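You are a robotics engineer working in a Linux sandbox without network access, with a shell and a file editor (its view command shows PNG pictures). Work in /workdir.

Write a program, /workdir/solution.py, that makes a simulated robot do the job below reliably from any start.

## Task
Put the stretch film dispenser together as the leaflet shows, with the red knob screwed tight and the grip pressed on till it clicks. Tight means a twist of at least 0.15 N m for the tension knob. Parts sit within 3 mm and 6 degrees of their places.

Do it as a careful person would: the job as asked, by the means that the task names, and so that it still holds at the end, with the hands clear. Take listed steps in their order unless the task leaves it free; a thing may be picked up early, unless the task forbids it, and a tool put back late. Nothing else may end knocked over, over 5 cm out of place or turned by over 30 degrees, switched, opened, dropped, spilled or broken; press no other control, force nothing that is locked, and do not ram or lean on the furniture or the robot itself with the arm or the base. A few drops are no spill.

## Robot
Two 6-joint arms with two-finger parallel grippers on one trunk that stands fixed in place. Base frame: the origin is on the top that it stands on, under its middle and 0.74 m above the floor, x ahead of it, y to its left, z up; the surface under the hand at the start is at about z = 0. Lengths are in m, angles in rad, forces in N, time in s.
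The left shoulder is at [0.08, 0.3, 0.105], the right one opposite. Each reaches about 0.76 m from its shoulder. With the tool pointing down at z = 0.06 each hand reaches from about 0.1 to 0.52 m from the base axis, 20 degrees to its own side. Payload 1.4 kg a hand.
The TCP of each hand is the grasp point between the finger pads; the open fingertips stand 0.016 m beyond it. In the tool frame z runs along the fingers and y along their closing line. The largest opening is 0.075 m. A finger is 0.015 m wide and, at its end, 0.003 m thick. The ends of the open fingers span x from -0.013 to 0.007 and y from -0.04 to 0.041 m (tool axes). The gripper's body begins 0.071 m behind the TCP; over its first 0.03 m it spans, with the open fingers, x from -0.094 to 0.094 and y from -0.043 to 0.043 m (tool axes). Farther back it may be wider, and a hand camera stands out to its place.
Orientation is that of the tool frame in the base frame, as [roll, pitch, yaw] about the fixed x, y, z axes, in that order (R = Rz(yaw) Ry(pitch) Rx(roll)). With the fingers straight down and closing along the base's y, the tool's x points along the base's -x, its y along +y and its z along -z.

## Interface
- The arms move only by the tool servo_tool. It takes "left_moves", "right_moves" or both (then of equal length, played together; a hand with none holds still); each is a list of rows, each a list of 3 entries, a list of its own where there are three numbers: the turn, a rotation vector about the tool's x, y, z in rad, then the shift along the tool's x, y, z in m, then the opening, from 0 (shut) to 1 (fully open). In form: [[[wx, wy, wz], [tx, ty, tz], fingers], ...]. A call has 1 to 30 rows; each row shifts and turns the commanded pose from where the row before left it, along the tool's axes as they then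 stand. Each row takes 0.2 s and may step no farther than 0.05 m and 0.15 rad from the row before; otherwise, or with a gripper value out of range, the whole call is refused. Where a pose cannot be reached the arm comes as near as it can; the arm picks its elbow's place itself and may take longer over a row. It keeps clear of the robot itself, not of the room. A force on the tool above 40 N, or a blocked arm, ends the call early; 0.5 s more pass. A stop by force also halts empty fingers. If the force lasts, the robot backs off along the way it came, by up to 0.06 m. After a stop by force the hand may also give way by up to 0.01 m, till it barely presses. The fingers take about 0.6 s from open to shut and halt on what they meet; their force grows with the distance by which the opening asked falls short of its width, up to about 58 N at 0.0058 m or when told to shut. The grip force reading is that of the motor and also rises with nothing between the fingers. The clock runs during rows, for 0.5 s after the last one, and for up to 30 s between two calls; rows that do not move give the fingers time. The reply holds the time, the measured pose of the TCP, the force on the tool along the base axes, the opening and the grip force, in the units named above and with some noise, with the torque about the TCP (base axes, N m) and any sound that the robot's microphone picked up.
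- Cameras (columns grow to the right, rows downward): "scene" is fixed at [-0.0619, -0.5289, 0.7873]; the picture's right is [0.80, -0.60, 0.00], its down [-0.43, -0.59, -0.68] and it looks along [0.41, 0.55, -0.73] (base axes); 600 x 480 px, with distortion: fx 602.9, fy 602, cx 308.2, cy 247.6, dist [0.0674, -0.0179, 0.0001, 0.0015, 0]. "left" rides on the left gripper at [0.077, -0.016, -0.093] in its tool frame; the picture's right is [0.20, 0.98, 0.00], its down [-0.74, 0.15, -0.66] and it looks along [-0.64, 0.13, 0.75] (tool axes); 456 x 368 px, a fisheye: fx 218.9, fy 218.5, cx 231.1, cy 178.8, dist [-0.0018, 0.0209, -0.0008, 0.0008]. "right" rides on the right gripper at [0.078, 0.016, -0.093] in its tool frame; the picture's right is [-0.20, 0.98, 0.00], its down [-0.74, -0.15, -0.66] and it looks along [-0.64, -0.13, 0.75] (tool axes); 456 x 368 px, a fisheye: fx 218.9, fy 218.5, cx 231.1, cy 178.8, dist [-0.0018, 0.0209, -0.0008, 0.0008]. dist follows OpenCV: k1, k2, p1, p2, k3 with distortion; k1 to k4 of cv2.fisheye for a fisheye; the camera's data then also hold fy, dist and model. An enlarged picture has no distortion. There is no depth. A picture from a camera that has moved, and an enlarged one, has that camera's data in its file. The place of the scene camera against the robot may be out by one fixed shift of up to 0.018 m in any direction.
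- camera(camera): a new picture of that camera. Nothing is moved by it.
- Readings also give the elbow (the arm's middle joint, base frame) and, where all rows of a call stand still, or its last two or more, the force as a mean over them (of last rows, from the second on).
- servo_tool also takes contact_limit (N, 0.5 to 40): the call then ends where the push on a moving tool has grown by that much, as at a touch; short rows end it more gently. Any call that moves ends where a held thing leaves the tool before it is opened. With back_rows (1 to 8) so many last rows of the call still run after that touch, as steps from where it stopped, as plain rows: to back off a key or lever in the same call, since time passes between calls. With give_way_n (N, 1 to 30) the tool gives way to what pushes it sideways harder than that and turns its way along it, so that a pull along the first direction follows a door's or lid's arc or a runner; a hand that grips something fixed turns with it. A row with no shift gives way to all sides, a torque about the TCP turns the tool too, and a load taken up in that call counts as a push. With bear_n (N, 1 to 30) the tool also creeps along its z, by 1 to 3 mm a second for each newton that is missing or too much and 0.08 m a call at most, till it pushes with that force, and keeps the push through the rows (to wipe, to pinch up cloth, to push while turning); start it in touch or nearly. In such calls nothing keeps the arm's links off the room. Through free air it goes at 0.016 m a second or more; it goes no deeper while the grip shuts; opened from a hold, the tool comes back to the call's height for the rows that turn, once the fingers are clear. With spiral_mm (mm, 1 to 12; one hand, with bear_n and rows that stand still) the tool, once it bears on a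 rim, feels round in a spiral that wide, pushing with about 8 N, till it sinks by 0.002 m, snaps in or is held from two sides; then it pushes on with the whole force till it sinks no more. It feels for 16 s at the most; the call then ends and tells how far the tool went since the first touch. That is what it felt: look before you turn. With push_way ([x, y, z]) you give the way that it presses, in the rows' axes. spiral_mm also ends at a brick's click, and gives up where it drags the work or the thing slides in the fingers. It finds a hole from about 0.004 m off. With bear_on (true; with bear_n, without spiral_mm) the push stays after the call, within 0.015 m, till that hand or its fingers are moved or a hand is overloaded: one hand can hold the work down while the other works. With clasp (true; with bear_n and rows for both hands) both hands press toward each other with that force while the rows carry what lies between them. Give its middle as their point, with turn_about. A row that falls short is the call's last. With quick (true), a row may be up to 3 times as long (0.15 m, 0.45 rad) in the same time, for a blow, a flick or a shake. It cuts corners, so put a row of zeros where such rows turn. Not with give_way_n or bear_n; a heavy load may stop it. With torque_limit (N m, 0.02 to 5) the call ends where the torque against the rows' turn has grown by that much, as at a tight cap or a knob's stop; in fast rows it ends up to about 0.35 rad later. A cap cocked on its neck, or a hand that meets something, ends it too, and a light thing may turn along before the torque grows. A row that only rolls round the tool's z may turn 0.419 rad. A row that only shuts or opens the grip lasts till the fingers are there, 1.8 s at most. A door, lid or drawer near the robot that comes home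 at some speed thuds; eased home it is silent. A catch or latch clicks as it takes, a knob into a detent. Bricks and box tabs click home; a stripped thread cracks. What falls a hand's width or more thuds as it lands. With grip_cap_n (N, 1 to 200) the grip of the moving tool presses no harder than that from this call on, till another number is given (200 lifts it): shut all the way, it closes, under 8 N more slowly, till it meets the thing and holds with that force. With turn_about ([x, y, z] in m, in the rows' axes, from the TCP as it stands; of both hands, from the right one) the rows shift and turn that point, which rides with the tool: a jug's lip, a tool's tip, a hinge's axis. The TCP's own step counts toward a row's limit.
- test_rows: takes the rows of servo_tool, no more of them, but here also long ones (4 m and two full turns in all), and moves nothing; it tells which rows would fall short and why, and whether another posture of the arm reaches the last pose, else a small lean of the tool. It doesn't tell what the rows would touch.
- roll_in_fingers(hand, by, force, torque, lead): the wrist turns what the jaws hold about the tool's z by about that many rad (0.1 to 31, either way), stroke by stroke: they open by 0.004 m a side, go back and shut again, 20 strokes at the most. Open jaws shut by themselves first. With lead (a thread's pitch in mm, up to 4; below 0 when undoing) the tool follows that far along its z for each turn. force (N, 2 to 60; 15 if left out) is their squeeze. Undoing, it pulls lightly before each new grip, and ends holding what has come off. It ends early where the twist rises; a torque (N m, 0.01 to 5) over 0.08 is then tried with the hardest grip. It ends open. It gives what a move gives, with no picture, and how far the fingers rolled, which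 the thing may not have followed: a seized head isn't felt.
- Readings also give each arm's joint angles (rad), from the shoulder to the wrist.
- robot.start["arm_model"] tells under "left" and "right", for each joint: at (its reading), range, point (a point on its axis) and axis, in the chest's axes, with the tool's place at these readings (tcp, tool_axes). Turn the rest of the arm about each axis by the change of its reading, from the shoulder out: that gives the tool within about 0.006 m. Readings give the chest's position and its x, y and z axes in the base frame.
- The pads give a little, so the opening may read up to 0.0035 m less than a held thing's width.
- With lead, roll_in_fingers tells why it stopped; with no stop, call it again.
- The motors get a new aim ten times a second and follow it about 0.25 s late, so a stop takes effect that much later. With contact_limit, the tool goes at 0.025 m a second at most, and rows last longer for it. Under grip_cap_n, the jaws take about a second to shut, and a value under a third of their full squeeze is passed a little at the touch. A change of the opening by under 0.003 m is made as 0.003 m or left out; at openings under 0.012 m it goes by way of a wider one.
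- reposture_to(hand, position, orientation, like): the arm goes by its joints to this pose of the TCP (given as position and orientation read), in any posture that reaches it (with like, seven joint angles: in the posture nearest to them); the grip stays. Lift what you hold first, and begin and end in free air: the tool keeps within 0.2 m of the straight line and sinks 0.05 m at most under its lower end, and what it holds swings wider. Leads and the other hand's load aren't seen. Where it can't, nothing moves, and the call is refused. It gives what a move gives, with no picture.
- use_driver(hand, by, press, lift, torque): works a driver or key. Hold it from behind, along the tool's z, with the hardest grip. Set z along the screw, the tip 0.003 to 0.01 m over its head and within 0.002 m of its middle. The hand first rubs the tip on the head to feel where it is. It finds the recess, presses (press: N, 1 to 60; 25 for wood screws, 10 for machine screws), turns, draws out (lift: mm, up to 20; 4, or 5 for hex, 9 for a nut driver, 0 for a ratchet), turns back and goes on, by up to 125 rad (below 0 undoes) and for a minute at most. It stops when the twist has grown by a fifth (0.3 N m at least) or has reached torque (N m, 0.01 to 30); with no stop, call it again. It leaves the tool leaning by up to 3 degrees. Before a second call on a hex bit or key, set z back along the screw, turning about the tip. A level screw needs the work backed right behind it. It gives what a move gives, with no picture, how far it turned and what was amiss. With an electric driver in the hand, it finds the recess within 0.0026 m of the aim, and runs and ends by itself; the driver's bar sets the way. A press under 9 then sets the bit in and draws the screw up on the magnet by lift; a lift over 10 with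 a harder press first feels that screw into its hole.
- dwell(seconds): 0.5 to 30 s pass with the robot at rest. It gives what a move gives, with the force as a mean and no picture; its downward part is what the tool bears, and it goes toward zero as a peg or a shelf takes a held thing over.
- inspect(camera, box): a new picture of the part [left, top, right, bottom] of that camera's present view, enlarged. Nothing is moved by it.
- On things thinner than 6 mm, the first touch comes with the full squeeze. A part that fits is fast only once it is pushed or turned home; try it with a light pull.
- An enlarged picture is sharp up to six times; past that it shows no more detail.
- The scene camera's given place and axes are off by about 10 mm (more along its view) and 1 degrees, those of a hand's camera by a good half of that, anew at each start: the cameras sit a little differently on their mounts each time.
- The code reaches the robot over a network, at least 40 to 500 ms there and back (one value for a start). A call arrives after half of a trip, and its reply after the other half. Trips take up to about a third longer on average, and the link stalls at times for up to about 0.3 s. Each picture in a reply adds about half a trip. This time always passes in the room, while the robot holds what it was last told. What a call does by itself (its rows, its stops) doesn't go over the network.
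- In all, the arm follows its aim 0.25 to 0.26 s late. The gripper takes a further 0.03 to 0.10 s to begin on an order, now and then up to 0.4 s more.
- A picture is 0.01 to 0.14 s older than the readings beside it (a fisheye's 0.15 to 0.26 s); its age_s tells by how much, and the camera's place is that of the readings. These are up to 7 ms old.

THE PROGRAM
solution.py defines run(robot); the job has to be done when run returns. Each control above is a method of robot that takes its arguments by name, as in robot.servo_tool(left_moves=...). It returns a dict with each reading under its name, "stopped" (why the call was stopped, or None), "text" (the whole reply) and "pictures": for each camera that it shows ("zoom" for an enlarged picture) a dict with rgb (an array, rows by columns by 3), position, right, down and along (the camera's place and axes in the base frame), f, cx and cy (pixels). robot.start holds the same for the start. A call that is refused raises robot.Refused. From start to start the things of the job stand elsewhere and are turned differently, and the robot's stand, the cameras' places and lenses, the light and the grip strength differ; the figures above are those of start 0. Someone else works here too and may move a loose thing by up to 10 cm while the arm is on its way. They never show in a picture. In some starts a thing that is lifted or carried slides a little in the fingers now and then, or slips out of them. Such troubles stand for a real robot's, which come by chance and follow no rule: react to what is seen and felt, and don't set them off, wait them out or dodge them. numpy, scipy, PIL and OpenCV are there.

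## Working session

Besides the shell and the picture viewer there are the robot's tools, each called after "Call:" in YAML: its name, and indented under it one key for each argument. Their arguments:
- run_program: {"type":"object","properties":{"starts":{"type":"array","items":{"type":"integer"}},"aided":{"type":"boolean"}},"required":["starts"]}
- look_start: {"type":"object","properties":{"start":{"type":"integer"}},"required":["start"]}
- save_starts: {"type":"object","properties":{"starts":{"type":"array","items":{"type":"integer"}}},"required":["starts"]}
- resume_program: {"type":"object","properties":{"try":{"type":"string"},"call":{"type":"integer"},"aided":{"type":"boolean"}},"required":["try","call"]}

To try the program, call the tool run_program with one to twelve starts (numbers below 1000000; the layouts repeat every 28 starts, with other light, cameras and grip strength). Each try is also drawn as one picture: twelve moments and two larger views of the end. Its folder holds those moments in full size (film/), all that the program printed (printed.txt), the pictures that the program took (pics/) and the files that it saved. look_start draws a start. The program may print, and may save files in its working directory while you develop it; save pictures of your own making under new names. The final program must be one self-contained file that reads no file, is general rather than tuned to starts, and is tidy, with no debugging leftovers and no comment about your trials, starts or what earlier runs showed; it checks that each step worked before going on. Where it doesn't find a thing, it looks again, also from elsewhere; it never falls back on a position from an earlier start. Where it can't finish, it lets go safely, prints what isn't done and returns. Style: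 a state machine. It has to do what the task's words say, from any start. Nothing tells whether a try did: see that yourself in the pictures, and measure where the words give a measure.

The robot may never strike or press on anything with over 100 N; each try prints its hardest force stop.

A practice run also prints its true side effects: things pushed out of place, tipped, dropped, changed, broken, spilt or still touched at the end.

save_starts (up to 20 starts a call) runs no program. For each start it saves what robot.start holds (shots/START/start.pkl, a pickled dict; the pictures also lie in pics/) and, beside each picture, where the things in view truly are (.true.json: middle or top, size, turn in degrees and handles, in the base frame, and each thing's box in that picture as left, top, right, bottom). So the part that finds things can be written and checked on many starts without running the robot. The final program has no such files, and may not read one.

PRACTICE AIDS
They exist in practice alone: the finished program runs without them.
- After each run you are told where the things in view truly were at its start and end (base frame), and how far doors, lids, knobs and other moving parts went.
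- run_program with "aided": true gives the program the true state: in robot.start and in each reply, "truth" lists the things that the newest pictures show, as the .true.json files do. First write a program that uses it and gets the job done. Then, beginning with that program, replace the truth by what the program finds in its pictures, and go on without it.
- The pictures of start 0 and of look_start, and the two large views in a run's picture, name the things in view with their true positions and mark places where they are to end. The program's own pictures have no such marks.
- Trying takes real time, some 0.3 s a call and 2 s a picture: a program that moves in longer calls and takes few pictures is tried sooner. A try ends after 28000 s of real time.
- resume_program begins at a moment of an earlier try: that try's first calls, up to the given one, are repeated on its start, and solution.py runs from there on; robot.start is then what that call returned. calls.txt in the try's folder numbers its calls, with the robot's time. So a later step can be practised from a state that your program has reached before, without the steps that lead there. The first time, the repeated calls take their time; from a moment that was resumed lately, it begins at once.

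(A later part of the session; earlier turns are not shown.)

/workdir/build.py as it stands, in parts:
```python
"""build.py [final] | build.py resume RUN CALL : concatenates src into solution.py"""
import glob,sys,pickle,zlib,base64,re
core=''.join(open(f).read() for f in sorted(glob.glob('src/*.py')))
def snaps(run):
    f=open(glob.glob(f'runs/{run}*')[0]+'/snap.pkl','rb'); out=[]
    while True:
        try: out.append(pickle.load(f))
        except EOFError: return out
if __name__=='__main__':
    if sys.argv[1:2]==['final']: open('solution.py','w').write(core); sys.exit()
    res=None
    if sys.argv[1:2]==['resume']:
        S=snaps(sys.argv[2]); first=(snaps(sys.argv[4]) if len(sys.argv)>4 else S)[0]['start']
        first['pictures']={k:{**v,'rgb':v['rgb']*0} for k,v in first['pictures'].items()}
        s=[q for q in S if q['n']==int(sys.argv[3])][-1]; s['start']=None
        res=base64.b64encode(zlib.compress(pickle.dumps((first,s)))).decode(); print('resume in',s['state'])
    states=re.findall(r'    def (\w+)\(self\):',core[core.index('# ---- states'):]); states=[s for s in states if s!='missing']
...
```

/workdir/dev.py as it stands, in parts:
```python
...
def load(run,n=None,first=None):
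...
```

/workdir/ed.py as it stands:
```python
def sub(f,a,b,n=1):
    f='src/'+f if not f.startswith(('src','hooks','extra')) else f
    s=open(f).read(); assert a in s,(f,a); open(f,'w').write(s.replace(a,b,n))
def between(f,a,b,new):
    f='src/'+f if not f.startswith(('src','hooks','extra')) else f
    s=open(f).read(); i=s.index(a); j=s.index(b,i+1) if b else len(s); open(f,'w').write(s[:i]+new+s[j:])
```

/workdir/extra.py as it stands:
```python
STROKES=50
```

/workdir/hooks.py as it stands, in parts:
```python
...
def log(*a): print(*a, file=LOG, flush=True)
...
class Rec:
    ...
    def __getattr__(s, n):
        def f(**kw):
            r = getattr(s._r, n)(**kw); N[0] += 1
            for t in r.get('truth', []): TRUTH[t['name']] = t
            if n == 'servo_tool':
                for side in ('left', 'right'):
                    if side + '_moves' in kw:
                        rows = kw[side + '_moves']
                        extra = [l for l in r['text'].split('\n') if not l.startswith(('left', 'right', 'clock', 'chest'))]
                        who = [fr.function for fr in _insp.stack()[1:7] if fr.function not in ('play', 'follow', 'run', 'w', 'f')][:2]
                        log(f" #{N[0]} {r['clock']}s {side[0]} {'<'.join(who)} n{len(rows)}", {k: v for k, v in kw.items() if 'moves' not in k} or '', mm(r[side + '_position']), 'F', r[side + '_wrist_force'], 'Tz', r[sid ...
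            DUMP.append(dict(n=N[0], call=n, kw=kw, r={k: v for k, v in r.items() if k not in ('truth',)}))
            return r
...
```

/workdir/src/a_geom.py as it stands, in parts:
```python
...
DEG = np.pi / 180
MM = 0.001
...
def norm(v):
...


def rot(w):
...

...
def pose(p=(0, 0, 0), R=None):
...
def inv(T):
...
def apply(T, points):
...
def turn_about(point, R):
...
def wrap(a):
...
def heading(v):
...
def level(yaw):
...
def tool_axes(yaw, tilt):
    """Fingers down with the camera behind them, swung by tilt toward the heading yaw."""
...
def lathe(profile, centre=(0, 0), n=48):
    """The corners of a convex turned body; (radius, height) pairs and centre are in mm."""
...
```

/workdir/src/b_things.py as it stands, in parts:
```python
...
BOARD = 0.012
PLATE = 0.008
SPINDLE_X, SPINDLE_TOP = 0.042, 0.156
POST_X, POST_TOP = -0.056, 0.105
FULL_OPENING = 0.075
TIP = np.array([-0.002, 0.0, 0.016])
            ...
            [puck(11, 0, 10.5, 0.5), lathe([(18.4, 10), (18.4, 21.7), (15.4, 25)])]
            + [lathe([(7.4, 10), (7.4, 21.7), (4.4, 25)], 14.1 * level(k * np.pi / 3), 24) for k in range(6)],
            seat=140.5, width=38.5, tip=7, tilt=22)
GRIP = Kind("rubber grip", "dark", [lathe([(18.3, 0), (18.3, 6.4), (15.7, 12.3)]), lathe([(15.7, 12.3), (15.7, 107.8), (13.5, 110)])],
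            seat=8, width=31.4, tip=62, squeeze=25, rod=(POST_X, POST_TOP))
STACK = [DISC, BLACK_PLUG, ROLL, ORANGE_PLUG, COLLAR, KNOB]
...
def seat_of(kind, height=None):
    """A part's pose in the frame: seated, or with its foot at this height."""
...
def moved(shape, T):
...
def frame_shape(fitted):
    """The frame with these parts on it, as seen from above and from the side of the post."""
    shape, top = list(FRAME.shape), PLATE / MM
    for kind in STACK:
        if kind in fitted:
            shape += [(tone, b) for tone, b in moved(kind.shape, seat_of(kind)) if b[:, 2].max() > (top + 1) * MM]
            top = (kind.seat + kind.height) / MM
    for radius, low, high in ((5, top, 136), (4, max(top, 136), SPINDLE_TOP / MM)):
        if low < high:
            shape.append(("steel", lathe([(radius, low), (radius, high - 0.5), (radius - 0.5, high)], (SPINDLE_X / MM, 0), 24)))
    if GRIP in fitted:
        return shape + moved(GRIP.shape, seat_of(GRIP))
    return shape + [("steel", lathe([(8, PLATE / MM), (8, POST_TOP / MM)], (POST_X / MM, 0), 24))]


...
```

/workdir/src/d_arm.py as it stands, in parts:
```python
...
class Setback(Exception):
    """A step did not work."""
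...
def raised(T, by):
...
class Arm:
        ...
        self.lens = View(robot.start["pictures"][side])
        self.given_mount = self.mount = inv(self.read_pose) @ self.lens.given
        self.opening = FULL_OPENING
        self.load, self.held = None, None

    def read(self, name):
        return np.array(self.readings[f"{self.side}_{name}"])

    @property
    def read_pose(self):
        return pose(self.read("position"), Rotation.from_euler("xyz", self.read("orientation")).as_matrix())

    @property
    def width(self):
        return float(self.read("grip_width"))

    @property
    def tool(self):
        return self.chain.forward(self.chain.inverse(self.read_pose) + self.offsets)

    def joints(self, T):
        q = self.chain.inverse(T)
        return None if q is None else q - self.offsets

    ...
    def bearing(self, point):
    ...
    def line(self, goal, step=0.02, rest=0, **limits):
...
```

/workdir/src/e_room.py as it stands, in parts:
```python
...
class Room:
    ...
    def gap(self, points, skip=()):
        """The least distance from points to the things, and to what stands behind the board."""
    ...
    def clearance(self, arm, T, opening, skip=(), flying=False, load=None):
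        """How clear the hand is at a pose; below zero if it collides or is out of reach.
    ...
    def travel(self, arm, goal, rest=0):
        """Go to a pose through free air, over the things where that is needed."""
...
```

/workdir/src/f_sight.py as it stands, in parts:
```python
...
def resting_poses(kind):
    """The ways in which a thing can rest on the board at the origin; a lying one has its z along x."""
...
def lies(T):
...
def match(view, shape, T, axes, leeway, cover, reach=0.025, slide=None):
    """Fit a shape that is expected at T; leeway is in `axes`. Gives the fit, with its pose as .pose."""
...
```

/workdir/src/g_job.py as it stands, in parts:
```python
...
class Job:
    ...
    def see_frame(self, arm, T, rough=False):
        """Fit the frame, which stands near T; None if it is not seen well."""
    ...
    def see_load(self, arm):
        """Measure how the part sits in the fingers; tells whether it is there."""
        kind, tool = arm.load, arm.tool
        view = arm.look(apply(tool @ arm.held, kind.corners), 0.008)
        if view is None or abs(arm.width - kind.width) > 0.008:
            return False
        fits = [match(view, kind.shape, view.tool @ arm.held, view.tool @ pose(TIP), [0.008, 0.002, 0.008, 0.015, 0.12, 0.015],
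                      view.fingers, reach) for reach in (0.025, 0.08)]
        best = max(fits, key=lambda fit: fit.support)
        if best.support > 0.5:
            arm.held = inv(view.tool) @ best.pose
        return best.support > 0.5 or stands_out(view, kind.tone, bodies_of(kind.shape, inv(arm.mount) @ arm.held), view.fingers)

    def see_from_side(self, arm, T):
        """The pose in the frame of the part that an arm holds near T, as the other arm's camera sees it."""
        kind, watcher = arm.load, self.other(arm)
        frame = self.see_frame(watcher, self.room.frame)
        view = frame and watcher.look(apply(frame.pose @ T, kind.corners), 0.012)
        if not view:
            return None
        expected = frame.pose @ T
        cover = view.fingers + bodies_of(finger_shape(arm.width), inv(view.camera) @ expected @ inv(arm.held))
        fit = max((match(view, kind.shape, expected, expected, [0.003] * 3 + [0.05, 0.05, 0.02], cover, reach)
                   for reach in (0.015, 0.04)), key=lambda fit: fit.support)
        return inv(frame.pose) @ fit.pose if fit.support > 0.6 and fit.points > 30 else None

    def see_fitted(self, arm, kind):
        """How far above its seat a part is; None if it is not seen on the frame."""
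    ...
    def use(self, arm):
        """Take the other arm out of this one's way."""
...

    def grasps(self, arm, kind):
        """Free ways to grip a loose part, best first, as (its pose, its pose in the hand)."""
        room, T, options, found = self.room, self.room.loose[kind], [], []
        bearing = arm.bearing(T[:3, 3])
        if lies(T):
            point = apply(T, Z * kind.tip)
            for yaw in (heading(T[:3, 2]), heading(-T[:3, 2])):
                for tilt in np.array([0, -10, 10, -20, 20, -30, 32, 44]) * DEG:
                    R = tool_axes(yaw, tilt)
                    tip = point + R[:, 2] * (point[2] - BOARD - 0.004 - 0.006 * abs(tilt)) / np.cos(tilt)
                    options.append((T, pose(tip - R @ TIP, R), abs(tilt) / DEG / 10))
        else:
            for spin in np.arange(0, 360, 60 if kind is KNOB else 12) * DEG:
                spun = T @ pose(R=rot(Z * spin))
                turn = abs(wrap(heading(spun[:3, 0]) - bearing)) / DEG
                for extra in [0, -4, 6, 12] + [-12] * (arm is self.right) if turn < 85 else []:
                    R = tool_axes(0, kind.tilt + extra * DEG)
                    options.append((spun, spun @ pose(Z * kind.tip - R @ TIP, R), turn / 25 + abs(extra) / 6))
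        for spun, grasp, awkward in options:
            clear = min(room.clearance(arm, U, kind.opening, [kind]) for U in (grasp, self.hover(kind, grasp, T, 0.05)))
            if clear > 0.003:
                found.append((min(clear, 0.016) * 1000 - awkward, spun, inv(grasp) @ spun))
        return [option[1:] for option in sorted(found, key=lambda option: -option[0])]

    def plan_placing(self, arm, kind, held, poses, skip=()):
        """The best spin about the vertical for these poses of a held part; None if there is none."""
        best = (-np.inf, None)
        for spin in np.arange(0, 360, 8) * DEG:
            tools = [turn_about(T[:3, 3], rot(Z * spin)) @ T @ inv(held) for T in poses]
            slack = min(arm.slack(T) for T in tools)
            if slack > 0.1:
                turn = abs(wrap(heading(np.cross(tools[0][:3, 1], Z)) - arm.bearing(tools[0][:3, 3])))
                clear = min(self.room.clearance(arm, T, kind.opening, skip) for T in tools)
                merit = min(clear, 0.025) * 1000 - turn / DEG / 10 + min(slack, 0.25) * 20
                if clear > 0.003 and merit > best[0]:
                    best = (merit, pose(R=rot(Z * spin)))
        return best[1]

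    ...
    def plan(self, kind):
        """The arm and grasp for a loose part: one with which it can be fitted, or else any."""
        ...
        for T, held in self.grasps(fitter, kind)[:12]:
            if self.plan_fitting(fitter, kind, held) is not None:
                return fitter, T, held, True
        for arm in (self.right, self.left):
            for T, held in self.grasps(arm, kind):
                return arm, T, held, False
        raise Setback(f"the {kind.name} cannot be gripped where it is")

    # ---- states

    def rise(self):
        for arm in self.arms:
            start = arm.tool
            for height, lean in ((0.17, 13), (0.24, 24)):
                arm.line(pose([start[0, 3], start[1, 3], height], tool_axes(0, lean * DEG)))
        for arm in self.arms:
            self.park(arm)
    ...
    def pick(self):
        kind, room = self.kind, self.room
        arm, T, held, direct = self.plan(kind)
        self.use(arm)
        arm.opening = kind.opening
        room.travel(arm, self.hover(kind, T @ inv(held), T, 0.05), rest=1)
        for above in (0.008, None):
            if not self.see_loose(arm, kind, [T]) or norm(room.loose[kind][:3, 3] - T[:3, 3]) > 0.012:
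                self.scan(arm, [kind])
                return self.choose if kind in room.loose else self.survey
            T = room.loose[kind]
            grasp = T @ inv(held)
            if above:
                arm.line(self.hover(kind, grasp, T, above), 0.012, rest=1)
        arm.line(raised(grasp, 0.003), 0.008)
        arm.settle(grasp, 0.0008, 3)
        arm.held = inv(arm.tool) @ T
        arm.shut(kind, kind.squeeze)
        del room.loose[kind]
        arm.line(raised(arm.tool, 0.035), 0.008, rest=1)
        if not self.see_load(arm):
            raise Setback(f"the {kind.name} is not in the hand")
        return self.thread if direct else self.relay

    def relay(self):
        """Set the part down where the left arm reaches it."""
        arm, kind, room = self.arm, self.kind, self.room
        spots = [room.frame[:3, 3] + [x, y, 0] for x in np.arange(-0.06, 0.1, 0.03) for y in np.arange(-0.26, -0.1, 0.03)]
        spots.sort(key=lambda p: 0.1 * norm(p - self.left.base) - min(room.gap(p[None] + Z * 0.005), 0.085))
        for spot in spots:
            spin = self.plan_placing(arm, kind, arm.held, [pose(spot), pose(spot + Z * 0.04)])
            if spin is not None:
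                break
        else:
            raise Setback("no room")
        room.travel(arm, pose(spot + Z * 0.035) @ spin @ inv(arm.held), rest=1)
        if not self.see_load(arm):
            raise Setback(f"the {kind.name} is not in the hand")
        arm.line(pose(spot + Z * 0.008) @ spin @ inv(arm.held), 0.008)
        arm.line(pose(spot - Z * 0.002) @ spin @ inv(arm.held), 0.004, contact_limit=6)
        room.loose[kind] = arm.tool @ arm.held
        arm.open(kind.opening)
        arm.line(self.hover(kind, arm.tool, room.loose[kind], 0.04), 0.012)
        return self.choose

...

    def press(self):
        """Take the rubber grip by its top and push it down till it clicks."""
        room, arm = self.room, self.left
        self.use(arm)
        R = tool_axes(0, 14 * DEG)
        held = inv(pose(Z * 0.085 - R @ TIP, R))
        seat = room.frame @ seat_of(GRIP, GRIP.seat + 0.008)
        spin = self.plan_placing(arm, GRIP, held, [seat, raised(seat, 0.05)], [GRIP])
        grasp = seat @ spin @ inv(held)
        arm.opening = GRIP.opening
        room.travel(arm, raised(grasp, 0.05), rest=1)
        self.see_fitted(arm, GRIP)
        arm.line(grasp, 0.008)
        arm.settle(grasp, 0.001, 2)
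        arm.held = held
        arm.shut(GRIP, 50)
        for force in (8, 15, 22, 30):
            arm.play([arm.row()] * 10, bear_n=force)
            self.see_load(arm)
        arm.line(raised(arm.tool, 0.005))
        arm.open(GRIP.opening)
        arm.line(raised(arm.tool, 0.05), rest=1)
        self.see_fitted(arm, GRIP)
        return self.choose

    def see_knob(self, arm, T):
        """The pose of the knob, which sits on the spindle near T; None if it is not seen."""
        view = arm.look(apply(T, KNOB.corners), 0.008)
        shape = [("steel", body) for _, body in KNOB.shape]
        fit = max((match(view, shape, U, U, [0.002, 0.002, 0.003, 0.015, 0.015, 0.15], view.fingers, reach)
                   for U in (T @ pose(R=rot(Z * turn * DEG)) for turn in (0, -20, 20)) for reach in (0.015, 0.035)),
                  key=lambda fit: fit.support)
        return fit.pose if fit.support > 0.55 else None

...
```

View /workdir/v/a.png

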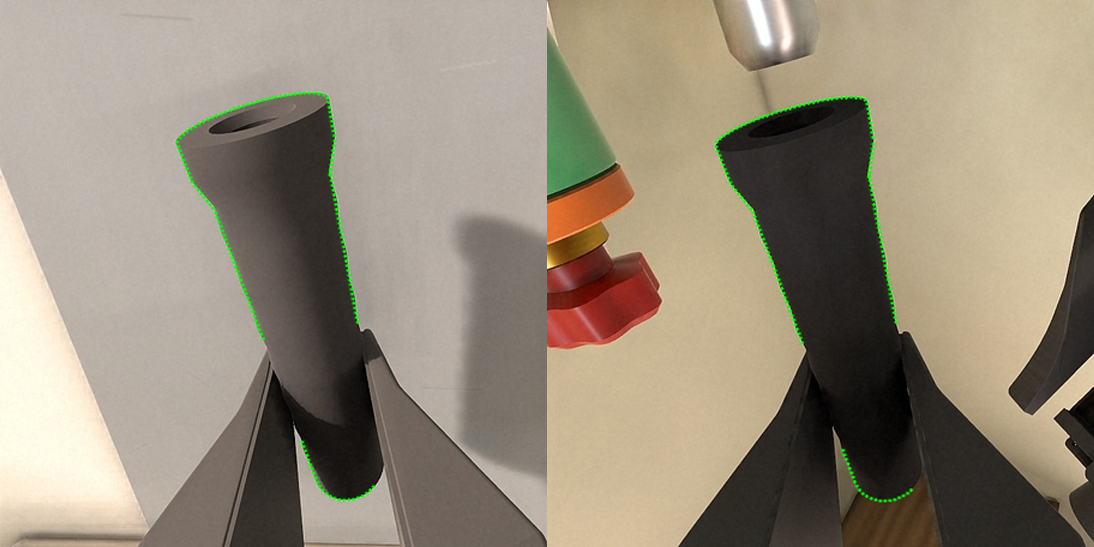

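```bash
cd /workdir
python3 - <<'E'
from ed import *
sub('b_things.py','POST_X, POST_TOP = -0.056, 0.105','POST_X, POST_TOP = -0.056, 0.108')
sub('b_things.py','14.1 * level(k * np.pi / 3), 24) for k in range(6)],\n            seat=140.5, width=38.5','14.1 * level(a * DEG), 24) for a in range(30, 360, 60)],\n            seat=140.5, width=37.2')
sub('b_things.py','seat=8, width=31.4, tip=62, squeeze=25','seat=8, width=31.4, tip=62, squeeze=12')
sub('b_things.py','lathe([(8, PLATE / MM), (8, POST_TOP / MM)], (POST_X / MM, 0), 24)','lathe([(8, PLATE / MM), (8, POST_TOP / MM - 4), (5.8, POST_TOP / MM)], (POST_X / MM, 0), 24)')
sub('d_arm.py','''    def joints(self, T):''','''    @property
    def load_shape(self):
        """The held part's shape; the rubber grip is flattened between the fingers."""
        across, squash = self.held[1, :3], max(0, 1 - (self.width + 0.0005) / GRIP.width) * (self.load is GRIP)
        return moved(self.load.shape, pose(R=np.eye(3) - squash * np.outer(across, across)))

    def joints(self, T):''')
sub('g_job.py','fits = [match(view, kind.shape, view.tool @ arm.held','fits = [match(view, arm.load_shape, view.tool @ arm.held')
sub('g_job.py','fit = max((match(view, kind.shape, expected, expected,','fit = max((match(view, arm.load_shape, expected, expected,')
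sub('g_job.py','tip = point + R[:, 2] * (point[2] - BOARD - 0.004 - 0.006 * abs(tilt)) / np.cos(tilt)','tip = point + R[:, 2] * (kind.width / 2 - 0.005 - 0.006 * abs(tilt)) / np.cos(tilt)')
between('g_job.py','    def plan_placing(','    # ---- states','''    def placings(self, arm, kind, held, poses, skip=()):
        """The free spins about the vertical for these poses of a held part, best first."""
        found = []
        for spin in np.arange(0, 360, 8) * DEG:
            tools = [turn_about(T[:3, 3], rot(Z * spin)) @ T @ inv(held) for T in poses]
            slack = min(arm.slack(T) for T in tools)
            if slack > 0.1:
                turn = abs(wrap(heading(np.cross(tools[0][:3, 1], Z)) - arm.bearing(tools[0][:3, 3])))
                clear = min(self.room.clearance(arm, T, kind.opening, skip) for T in tools)
                if clear > 0.003:
                    found.append((min(clear, 0.025) * 1000 - turn / DEG / 10 + min(slack, 0.25) * 20, spin))
        return [pose(R=rot(Z * spin)) for _, spin in sorted(found, reverse=True)]

    def plan_fitting(self, arm, kind, held):
        """The spin with which a part so held can go over its rod; None if there is none."""
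        heights = (kind.rod_top + 0.03, max(kind.seat, kind.rod_top - 0.05))
        poses = [self.room.frame @ seat_of(kind, height) for height in heights]
        return next(iter(self.placings(arm, kind, held, poses, self.room.fitted)), None)

    def fitter(self, kind):
        return self.right if kind is GRIP else self.left

    def fitting_grasp(self, kind, T):
        """A grasp of a part that rests at T with which it can be fitted; None if there is none."""
        arm = self.fitter(kind)
        return next((grasp for grasp in self.grasps(arm, kind, T)[:12] if self.plan_fitting(arm, kind, grasp[1]) is not None), None)

    def plan_pick(self, kind):
        """The arm and grasp for a loose part: one with which it can be fitted, or else any."""
        T = self.room.loose[kind]
        grasp = self.fitting_grasp(kind, T)
        if grasp:
            return self.fitter(kind), *grasp, True
        for arm in (self.right, self.left):
            for grasp in self.grasps(arm, kind, T):
                return arm, *grasp, False
        raise Setback(f"the {kind.name} cannot be gripped where it is")

    def plan_relay(self, arm, kind):
        """A pose on the board for the held part, from which it can be fitted."""
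        room, rest = self.room, resting_poses(kind)[0]
        if lies(rest):
            rest = rest @ pose(R=rot(Z * heading(arm.held[2, :3])))
        spots = [room.frame[:3, 3] * [1, 1, 0] + [x, y, 0] for x in np.arange(-0.06, 0.1, 0.03) for y in np.arange(-0.26, -0.1, 0.03)]
        spots.sort(key=lambda p: 0.1 * norm(p - self.fitter(kind).base) - min(room.gap(p[None] + Z * 0.017), 0.085))
        for spot in spots:
            T = pose(spot) @ rest
            for spin in self.placings(arm, kind, arm.held, [T, raised(T, 0.04)])[:None if lies(rest) else 1]:
                turned = [turn_about(T[:3, 3], spin[:3, :3] @ rot(Z * more * DEG)) @ T for more in (0, -20, 20)]
                if all(self.fitting_grasp(kind, U) for U in turned):
                    return turned[0]
        raise Setback(f"there is no room to set the {kind.name} down")

''')
sub('g_job.py','''    def grasps(self, arm, kind):
        """Free ways to grip a loose part, best first, as (its pose, its pose in the hand)."""
        room, T, options, found = self.room, self.room.loose[kind], [], []''','''    def grasps(self, arm, kind, T):
        """Free ways to grip a part that rests at T, best first, as (its pose, its pose in the hand)."""
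        room, options, found = self.room, [], []''')
sub('g_job.py','self.plan(kind)','self.plan_pick(kind)')
between('g_job.py','        spots = [room.frame[:3, 3] + [x, y, 0] for x in np.arange(-0.06, 0.1, 0.03) for y in np.arange(-0.26, -0.1, 0.03)]\n        spots.sort(key=lambda p: 0.1 * norm(p - self.left.base)','        room.loose[kind] = arm.tool @ arm.held','''        T = self.plan_relay(arm, kind)
        room.travel(arm, raised(T, 0.035) @ inv(arm.held), rest=1)
        if not self.see_load(arm):
            raise Setback(f"the {kind.name} is not in the hand")
        arm.line(raised(T, 0.008) @ inv(arm.held), 0.008)
        arm.line(raised(T, -0.002) @ inv(arm.held), 0.004, contact_limit=6)
''')
between('g_job.py','    def press(self):','    def see_knob','''    def press(self):
        """Push the rubber grip down with the shut fingertips till it clicks."""
        room, arm = self.room, self.left
        self.use(arm)
        R = tool_axes(0, 12 * DEG)
        held = inv(pose(Z * GRIP.height - R @ TIP, R))
        seat = room.frame @ seat_of(GRIP)
        spin = self.placings(arm, GRIP, held, [seat, raised(seat, 0.06)], [GRIP])[0]
        arm.opening = 0
        room.travel(arm, raised(seat, 0.06) @ spin @ inv(held), rest=1)
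        fit = self.see_frame(arm, room.frame)
        if fit:
            room.frame = fit.pose
        up = self.see_fitted(arm, GRIP) or 0.01
        seat = room.frame @ seat_of(GRIP)
        arm.line(raised(seat, up + 0.008) @ spin @ inv(held), 0.008)
        arm.line(raised(seat, up - 0.003) @ spin @ inv(held), 0.003)
        for step in range(16):
            arm.line(raised(arm.tool, -0.005), rest=2)
            if "click" in arm.readings["text"] or arm.read("wrist_force")[2] > 33:
                break
        for step in range(10):
            arm.line(raised(arm.tool, 0.012), 0.006)
            if apply(arm.tool, TIP)[2] > apply(seat, Z * GRIP.height)[2] + 0.03:
                break
        self.see_fitted(arm, GRIP)
        return self.choose

''')
E
python3 - <<'E'
from build import snaps
print([(s['n'],s['state'],s['kind']) for s in snaps('010')])
E
python3 build.py resume 010 251 009
```

```text
[(142, 'choose', 'black core plug'), (143, 'pick', 'stretch film roll'), (154, 'thread', 'stretch film roll'), (175, 'choose', 'stretch film roll'), (176, 'pick', 'orange core plug'), (185, 'relay', 'orange core plug'), (191, 'choose', 'orange core plug'), (192, 'pick', 'orange core plug'), (201, 'thread', 'orange core plug'), (219, 'choose', 'orange core plug'), (220, 'pick', 'thrust collar'), (231, 'thread', 'thrust collar'), (248, 'choose', 'thrust collar'), (249, 'pick', 'tension knob'), (253, 'choose', 'tension knob'), (253, 'pick', 'tension knob'), (262, 'relay', 'tension knob'), (268, 'choose', 'tension knob'), (269, 'pick', 'tension knob'), (281, 'thread', 'tension knob'), (293, 'screw', 'tension knob')]Traceback (most recent call last):
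  File "/workdir/build.py", line 15, in <module>
    s=[q for q in S if q['n']==int(sys.argv[3])][-1]; s['start']=None
      ~~~~~~~~~~~~~~~~~~~~~~~~~~~~~~~~~~~~~~~~~~^^^^
IndexError: list index out of range
```

```bash
cd /workdir && python3 build.py
```

```text
(no output)
```

Call:
run_program:
  starts: [4,0,8]
  aided: true

```text
start 4: the program ran to its end; ended at 845 s after 473 calls; force stops 0; side effects: none; picture: runs/013_start4/film.png
truly, at the start (base frame, m): brake disc middle [0.405, 0.035, 0.017], turned -71.0 degrees; black core plug middle [0.325, 0.35, 0.026], turned -90.0 degrees; stretch film roll middle [0.443, 0.316, 0.062], turned 26.0 degrees; orange core plug middle [0.449, -0.182, 0.027], turned -132.0 degrees; thrust collar middle [0.339, 0.014, 0.017], turned -127.0 degrees; tension knob middle [0.42, -0.331, 0.025], turned -180.0 degrees; rubber grip middle [0.312, -0.291, 0.029], turned 15.0 degrees; dispenser frame middle [0.325, 0.115, 0.09], turned -180.0 degrees; orange t-shirt middle [0.597, -0.347, 0.04], its own corners (two of the hem, then the upper outer ends) [[0.553, -0.354, 0.006], [0.598, -0.355, 0.005], [0.652, -0.425, 0.005], [0.584, -0.237, 0.005]], the middle of its top edge [0.644, -0.332, 0.006], 19% lying open; white clothes tub middle [0.599, -0.34, 0.038], turned -90.0 degrees; grey work board middle [0.325, 0.05, 0.009], turned -90.0 degrees; leaflet middle [0.599, 0.08, 0.133], turned -90.0 degrees; bundle of card pads middle [0.606, 0.57, 0.014], turned -87.0 degrees
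truly, at the end (base frame, m): brake disc middle [0.367, 0.115, 0.024], turned -76.0 degrees; black core plug middle [0.367, 0.114, 0.042], turned -144.0 degrees; stretch film roll middle [0.367, 0.115, 0.085], turned -12.0 degrees; orange core plug middle [0.367, 0.115, 0.129], turned -58.0 degrees; thrust collar middle [0.368, 0.114, 0.148], turned -129.0 degrees; tension knob middle [0.367, 0.115, 0.165], turned -142.0 degrees; rubber grip middle [0.269, 0.116, 0.077], turned -71.0 degrees; dispenser frame middle [0.325, 0.115, 0.09], turned 179.0 degrees; grey work board middle [0.325, 0.05, 0.009], turned -90.0 degrees; orange t-shirt middle [0.597, -0.347, 0.04], its own corners (two of the hem, then the upper outer ends) [[0.553, -0.354, 0.006], [0.598, -0.355, 0.005], [0.652, -0.425, 0.005], [0.584, -0.237, 0.005]], the middle of its top edge [0.644, -0.332, 0.006], 19% lying open; white clothes tub middle [0.599, -0.34, 0.038], turned -90.0 degrees; leaflet middle [0.599, 0.08, 0.133], turned -90.0 degrees
                                                                                                                                                      ~~~^^^^^^
  File "solution.py", line 1198, in press
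    spin = self.placings(arm, GRIP, held, [seat, raised(seat, 0.06)], [GRIP])[0]
           ~~~~~~~~~~~~~~~~~~~~~~~~~~~~~~~~~~~~~~~~~~~~~~~~~~~~~~~~~~~~~~~~~~^^^
IndexError: list index out of range

start 0: the program ran to its end; ended at 507 s after 275 calls; force stops 0; side effects: film plug top is still touched; picture: runs/013_start0/film.png
truly, at the start (base frame, m): brake disc middle [0.428, 0.012, 0.017], turned 66.0 degrees; black core plug middle [0.325, 0.35, 0.026], turned -90.0 degrees; stretch film roll middle [0.42, 0.303, 0.062], turned 77.0 degrees; orange core plug middle [0.46, -0.35, 0.027], turned -67.0 degrees; thrust collar middle [0.298, 0.036, 0.017], turned -39.0 degrees; tension knob middle [0.411, -0.182, 0.025], turned -159.0 degrees; rubber grip middle [0.361, -0.325, 0.029], turned -114.0 degrees; dispenser frame middle [0.325, 0.115, 0.09], turned -180.0 degrees; orange t-shirt middle [0.597, -0.347, 0.04], its own corners (two of the hem, then the upper outer ends) [[0.553, -0.354, 0.006], [0.598, -0.355, 0.005], [0.652, -0.425, 0.005], [0.584, -0.237, 0.005]], the middle of its top edge [0.644, -0.332, 0.006], 19% lying open; white clothes tub middle [0.599, -0.34, 0.038], turned -90.0 degrees; grey work board middle [0.325, 0.05, 0.009], turned -90.0 degrees; leaflet middle [0.599, 0.08, 0.133], turned -90.0 degrees; bundle of card pads middle [0.606, 0.57, 0.014], turned -87.0 degrees
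truly, at the end (base frame, m): brake disc middle [0.367, 0.115, 0.025], turned 13.0 degrees; black core plug middle [0.367, 0.115, 0.042], turned -133.0 degrees; stretch film roll middle [0.367, 0.115, 0.085], turned 40.0 degrees; orange core plug middle [0.367, 0.115, 0.129], turned 1.0 degrees; thrust collar middle [0.453, 0.055, 0.017], turned -141.0 degrees; tension knob middle [0.355, -0.022, 0.028], turned -23.0 degrees; rubber grip middle [0.351, -0.321, 0.029], turned 158.0 degrees; dispenser frame middle [0.325, 0.115, 0.09], turned 180.0 degrees; grey work board middle [0.325, 0.05, 0.009], turned -90.0 degrees; leaflet middle [0.599, 0.08, 0.133], turned -90.0 degrees; orange t-shirt middle [0.597, -0.347, 0.04], its own corners (two of the hem, then the upper outer ends) [[0.553, -0.354, 0.006], [0.598, -0.355, 0.005], [0.652, -0.425, 0.005], [0.584, -0.237, 0.005]], the middle of its top edge [0.644, -0.332, 0.006], 19% lying open; white clothes tub middle [0.599, -0.34, 0.038], turned -90.0 degrees
vo_tool(**{self.side + "_moves": rows[first:first + 30]}, **limits)
  File "solution.py", line 1308, in f
    r = getattr(s._r, n)(**kw); N[0] += 1
           ~~~~~~~~~~~~^^
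Refused: row 1 steps farther than a row can; nothing moved

start 8: the program ran to its end; ended at 144 s after 87 calls; force stops 0; side effects: none; picture: runs/013_start8/film.png
truly, at the start (base frame, m): brake disc middle [0.413, 0.074, 0.017], turned 141.0 degrees; black core plug middle [0.388, 0.493, 0.026], turned -75.0 degrees; stretch film roll middle [0.369, 0.415, 0.062], turned 180.0 degrees; orange core plug middle [0.446, -0.097, 0.027], turned -105.0 degrees; thrust collar middle [0.45, -0.022, 0.017], turned 115.0 degrees; tension knob middle [0.393, -0.265, 0.025], turned 89.0 degrees; rubber grip middle [0.303, -0.253, 0.029], turned -1.0 degrees; orange t-shirt middle [0.597, -0.247, 0.04], its own corners (two of the hem, then the upper outer ends) [[0.553, -0.254, 0.006], [0.598, -0.255, 0.005], [0.652, -0.325, 0.005], [0.584, -0.137, 0.005]], the middle of its top edge [0.644, -0.232, 0.006], 19% lying open; white clothes tub middle [0.599, -0.24, 0.038], turned -90.0 degrees; dispenser frame middle [0.325, 0.215, 0.09], turned -180.0 degrees; grey work board middle [0.325, 0.15, 0.009], turned -90.0 degrees; bundle of card pads middle [0.606, 0.67, 0.014], turned -87.0 degrees
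truly, at the end (base frame, m): brake disc middle [0.368, 0.215, 0.025], turned 164.0 degrees; black core plug middle [0.388, 0.493, 0.026], turned -75.0 degrees; stretch film roll middle [0.369, 0.415, 0.062], turned 180.0 degrees; orange core plug middle [0.446, -0.097, 0.027], turned -105.0 degrees; thrust collar middle [0.45, -0.022, 0.017], turned 115.0 degrees; tension knob middle [0.393, -0.265, 0.025], turned 89.0 degrees; rubber grip middle [0.304, -0.242, 0.029], turned 86.0 degrees; dispenser frame middle [0.325, 0.215, 0.09], turned 180.0 degrees; grey work board middle [0.325, 0.15, 0.009], turned -90.0 degrees; leaflet middle [0.599, 0.18, 0.133], turned -90.0 degrees
                                                                     ~~~^^^^^^
  File "solution.py", line 1123, in pick
    arm, T, held, direct = self.plan_pick(kind)
                           ~~~~~~~~~~~~~~^^^^^^
  File "solution.py", line 1045, in plan_pick
    raise Setback(f"the {kind.name} cannot be gripped where it is")
<run_path>.Setback: the black core plug cannot be gripped where it is
```

```bash
cd /workdir; cat > lg.sh <<'E'
#!/bin/bash
# lg.sh RUN[_startK] [from-pattern] [to-pattern] [mode: s short / f full]
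d=$(ls -d runs/$1* | head -1)
sed -n "/${2:-== rise}/,/${3:-^END}/p" $d/log.txt | if [ "$4" = f ]; then cut -c1-210; else grep -v "^      miss\|^calib\|see_knob ok" | awk '!/^ #/ || /leant|heard|stopped|reach/' | sed "s/{'[a-z]*': [01]\.[^}]*} //" | cut -c1-220; fi
E
sed -i "s/extra = \[l for l in r\['text'\].split('\\\\n') if not l.startswith(('left', 'right', 'clock', 'chest'))\]/extra = [l[:110] for l in r['text'].split('\\\\n') if not l.startswith(('left', 'right', 'clock', 'chest', 'stop'))]/; s/r\['stopped'\] or '', extra/(r['stopped'] or '')[:80], extra/" hooks.py; grep -n "extra" hooks.py | cut -c1-200
./lg.sh 013_start0 "== pick orange" | tail -52; ./lg.sh 013_start4 "== pick rubber" | head -24
```

```text
22:                        extra = [l[:110] for l in r['text'].split('\n') if not l.startswith(('left', 'right', 'clock', 'chest', 'stop'))]
24:                        log(f" #{N[0]} {r['clock']}s {side[0]} {'<'.join(who)} n{len(rows)}", {k: v for k, v in kw.items() if 'moves' not in k} or '', mm(r[side + '_position']), 'F', r[side + '_wri
229_see_loose ok 0.95 n173  right tension knob [ 400.2 -188.4    9.3] shift [-0.1 -0.7 -2.7] up 1.0 tilt [0.1 0.1] err [-10.7  -6.3  -3.2] ttilt 0
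== choose tension knob right call 229 cpu 42
== pick tension knob right call 229 cpu 42
231_see_loose ok 0.94 n173  right tension knob [ 399.9 -188.3    9.2] shift [-0.3  0.  -0. ] up 1.0 tilt [0.3 0.1] err [-11.   -6.3  -3.3] ttilt 0
233_see_loose ok 0.93 n170  right tension knob [ 398.4 -188.3    9.2] shift [-1.5  0.1 -0.1] up 1.0 tilt [0.9 0.3] err [-12.4  -6.2  -3.3] ttilt 0
240_see_load ok 0.86 n114  right tension knob held [ 0.5 -0.  20.7] axis [-22.2   0. ] err [-12.4  -4.8  -2.3] ttilt 0
== relay tension knob right call 240 cpu 44
242_see_load ok 0.83 n111  right tension knob held [ 0.6  0.1 20.5] axis [-22.3  -0.1] err [-6.8 -1.4  0.4] ttilt 1
 #244 446.5s r line<line n4 {'contact_limit': 6} [269.6 -11.3  43. ] F [-0.6, 0.4, 0.0] Tz -0.05 w 0.0365 36.2 stopped in row 4 (right hand): the force on the tool changed by as much as was asked; the commanded pose now 
== choose tension knob right call 246 cpu 44
== pick tension knob right call 246 cpu 44
249_see_loose ok 0.89 n163  left tension knob [271.5 -22.9  14.5] shift [5.7 0.5 2.3] up 1.0 tilt [-0.2  0.2] err [-2.5 -1.9  2. ] ttilt 0
251_see_loose ok 0.89 n162  left tension knob [271.  -21.8  13.9] shift [-0.5  1.1 -0.6] up 1.0 tilt [0.1 0.5] err [-2.9 -0.7  1.4] ttilt 0
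258_see_load ok 0.85 n113  left tension knob held [ 1.8 -0.2 20.9] axis [-21.8  -0.1] err [-3.6 -0.3  2.3] ttilt 1
== thread tension knob left call 258 cpu 47
262_see_load ok 0.83 n110  left tension knob held [ 1.7 -0.1 21.2] axis [-21.6  -0.2] err [-1.6  3.4  0. ] ttilt 2
263_see_frame NO 0.34 n178 left shift at tip [ 4.7  0.6 -1.7] tilt [-0.3  0.9] err [ 3.1  3.  -1.2] ttilt 0
264_see_frame NO 0.54 n274 right shift at tip [ 2.4 -1.8 -1.6] tilt [-0.2  0.2] err [ 0.7  1.6 -1. ] ttilt 0
see_from_side no view
   fused [ 40.8  -0.2 173. ] [-0.4  0.2] middle [ 40.7  -0.2 185.5] truly [ 40.   1. 186.] 2
== screw tension knob left call 269 cpu 48
 #274 506.8s l open<screw n2  [348.1 126.2 163.9] F [-1.3, -1.6, 6.7] Tz -0.02 w 0.0556 0.6  ['heard: thud']
Traceback (most recent call last):
  File "solution.py", line 1396, in run
    job.run()
    ~~~~~~~^^
  File "solution.py", line 828, in run
    state = state()
  File "solution.py", line 1371, in w
    log(f'== {name}', getattr(self.kind, 'name', ''), getattr(self.arm, 'side', ''), f'call {N[0]} cpu {time.process_time():.0f}'); snapshot(self, name); return old(self)
                                                                                                                                                                 ~~~^^^^^^
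  File "solution.py", line 1269, in screw
    sweep(last + span, rest=1)
    ~~~~~^^^^^^^^^^^^^^^^^^^^^
  File "solution.py", line 1243, in sweep
    return arm.follow([tool_at(start + (goal - start) * t, up * t) for t in steps], **limits)
           ~~~~~~~~~~^^^^^^^^^^^^^^^^^^^^^^^^^^^^^^^^^^^^^^^^^^^^^^^^^^^^^^^^^^^^^^^^^^^^^^^^
  File "solution.py", line 541, in follow
    return self.play([self.row(inv(a) @ b) for a, b in zip(poses, poses[1:])] + [self.row()] * rest, **limits)
           ~~~~~~~~~^^^^^^^^^^^^^^^^^^^^^^^^^^^^^^^^^^^^^^^^^^^^^^^^^^^^^^^^^^^^^^^^^^^^^^^^^^^^^^^^^^^^^^^^^^
  File "solution.py", line 526, in play
    reply = self.robot.servo_tool(**{self.side + "_moves": rows[first:first + 30]}, **limits)
  File "solution.py", line 1308, in f
    r = getattr(s._r, n)(**kw); N[0] += 1
Refused: row 1 steps farther than a row can; nothing moved

END calls 274 cpu 48.520025641
== pick rubber grip left call 434 cpu 65
437_see_loose ok 0.98 n175  right rubber grip [ 274.6 -318.7   23.3] shift [  9.3 -18.3 -16.7] up -0.0 tilt [54.5 17.5] err [12.  -0.8 -7. ] ttilt 91
439_see_loose NO 0.22 n20  right rubber grip [ 267.9 -595.    33.7] shift [ 17.5 -41.4   3.4] up -0.0 tilt [-29.7  49. ] err [ -75.6 -247.     3.2] ttilt 91
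440_see_loose NO 0.26 n42  right rubber grip [185.8 -33.4  30.2] shift [11.3 97.6 -0.1] up -0.0 tilt [  0.8 -57.3] err [-128.5  212.7   -0.2] ttilt 91
441_see_loose ok 0.99 n188  right rubber grip [ 274.7 -318.7   23. ] shift [-98.  -45.3  -7.3] up -0.0 tilt [54.5 17.5] err [12.  -0.9 -7.2] ttilt 91
== choose rubber grip right call 441 cpu 67
== pick rubber grip right call 441 cpu 67
443_see_loose ok 0.98 n195  right rubber grip [ 273.6 -319.5   23.2] shift [-1.1 -0.8  0.3] up -0.0 tilt [54.6 17.2] err [11.1 -2.  -6.9] ttilt 91
445_see_loose ok 1.00 n194  right rubber grip [ 273.6 -319.1   24. ] shift [-0.   0.4  0.8] up -0.0 tilt [54.6 17.2] err [11.  -1.6 -6.3] ttilt 91
452_see_load ok 1.00 n151  right rubber grip held [59.5  0.2  1.5] axis [-88.4  -0.3] err [11.2 -1.  -4.6] ttilt 92
== thread rubber grip right call 452 cpu 67
457_see_load ok 1.00 n152  right rubber grip held [59.5  0.2  1.3] axis [-88.4  -0.4] err [11.1  2.9  3.8] ttilt 1
458_see_frame NO 0.60 n226 right shift at tip [ 1.  -3.4  1.1] tilt [-0.3 -0.4] err [14.7  5.4  0. ] ttilt 0
459_see_frame ok 0.81 n374 left shift at tip [-2.  -4.6  0.5] tilt [ 0.1 -0.3] err [11.   2.5 -0.2] ttilt 0
460_see_from_side ok 0.72 n128  own [-56.5   0.9 123.6] [-0.   0.1] side [-54.3   2.5 118.8] [0.2 0.5]
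   fused [-55.7   3.2 121.8] [0.2 0.4] middle [-55.5   3.6 176.8] truly [-55.   4. 174.] 1
470_see_frame ok 0.80 n389 left shift at tip [-1.8 -4.7  0.5] tilt [ 0.1 -0.4] err [11.2  2.4 -0.3] ttilt 0
471_see_fitted ok 0.89 n158  rubber grip 0.5 [0.269, 0.116, 0.077] 0
== press rubber grip right call 471 cpu 70
Traceback (most recent call last):
  File "solution.py", line 1396, in run
    job.run()
    ~~~~~~~^^
  File "solution.py", line 828, in run
```

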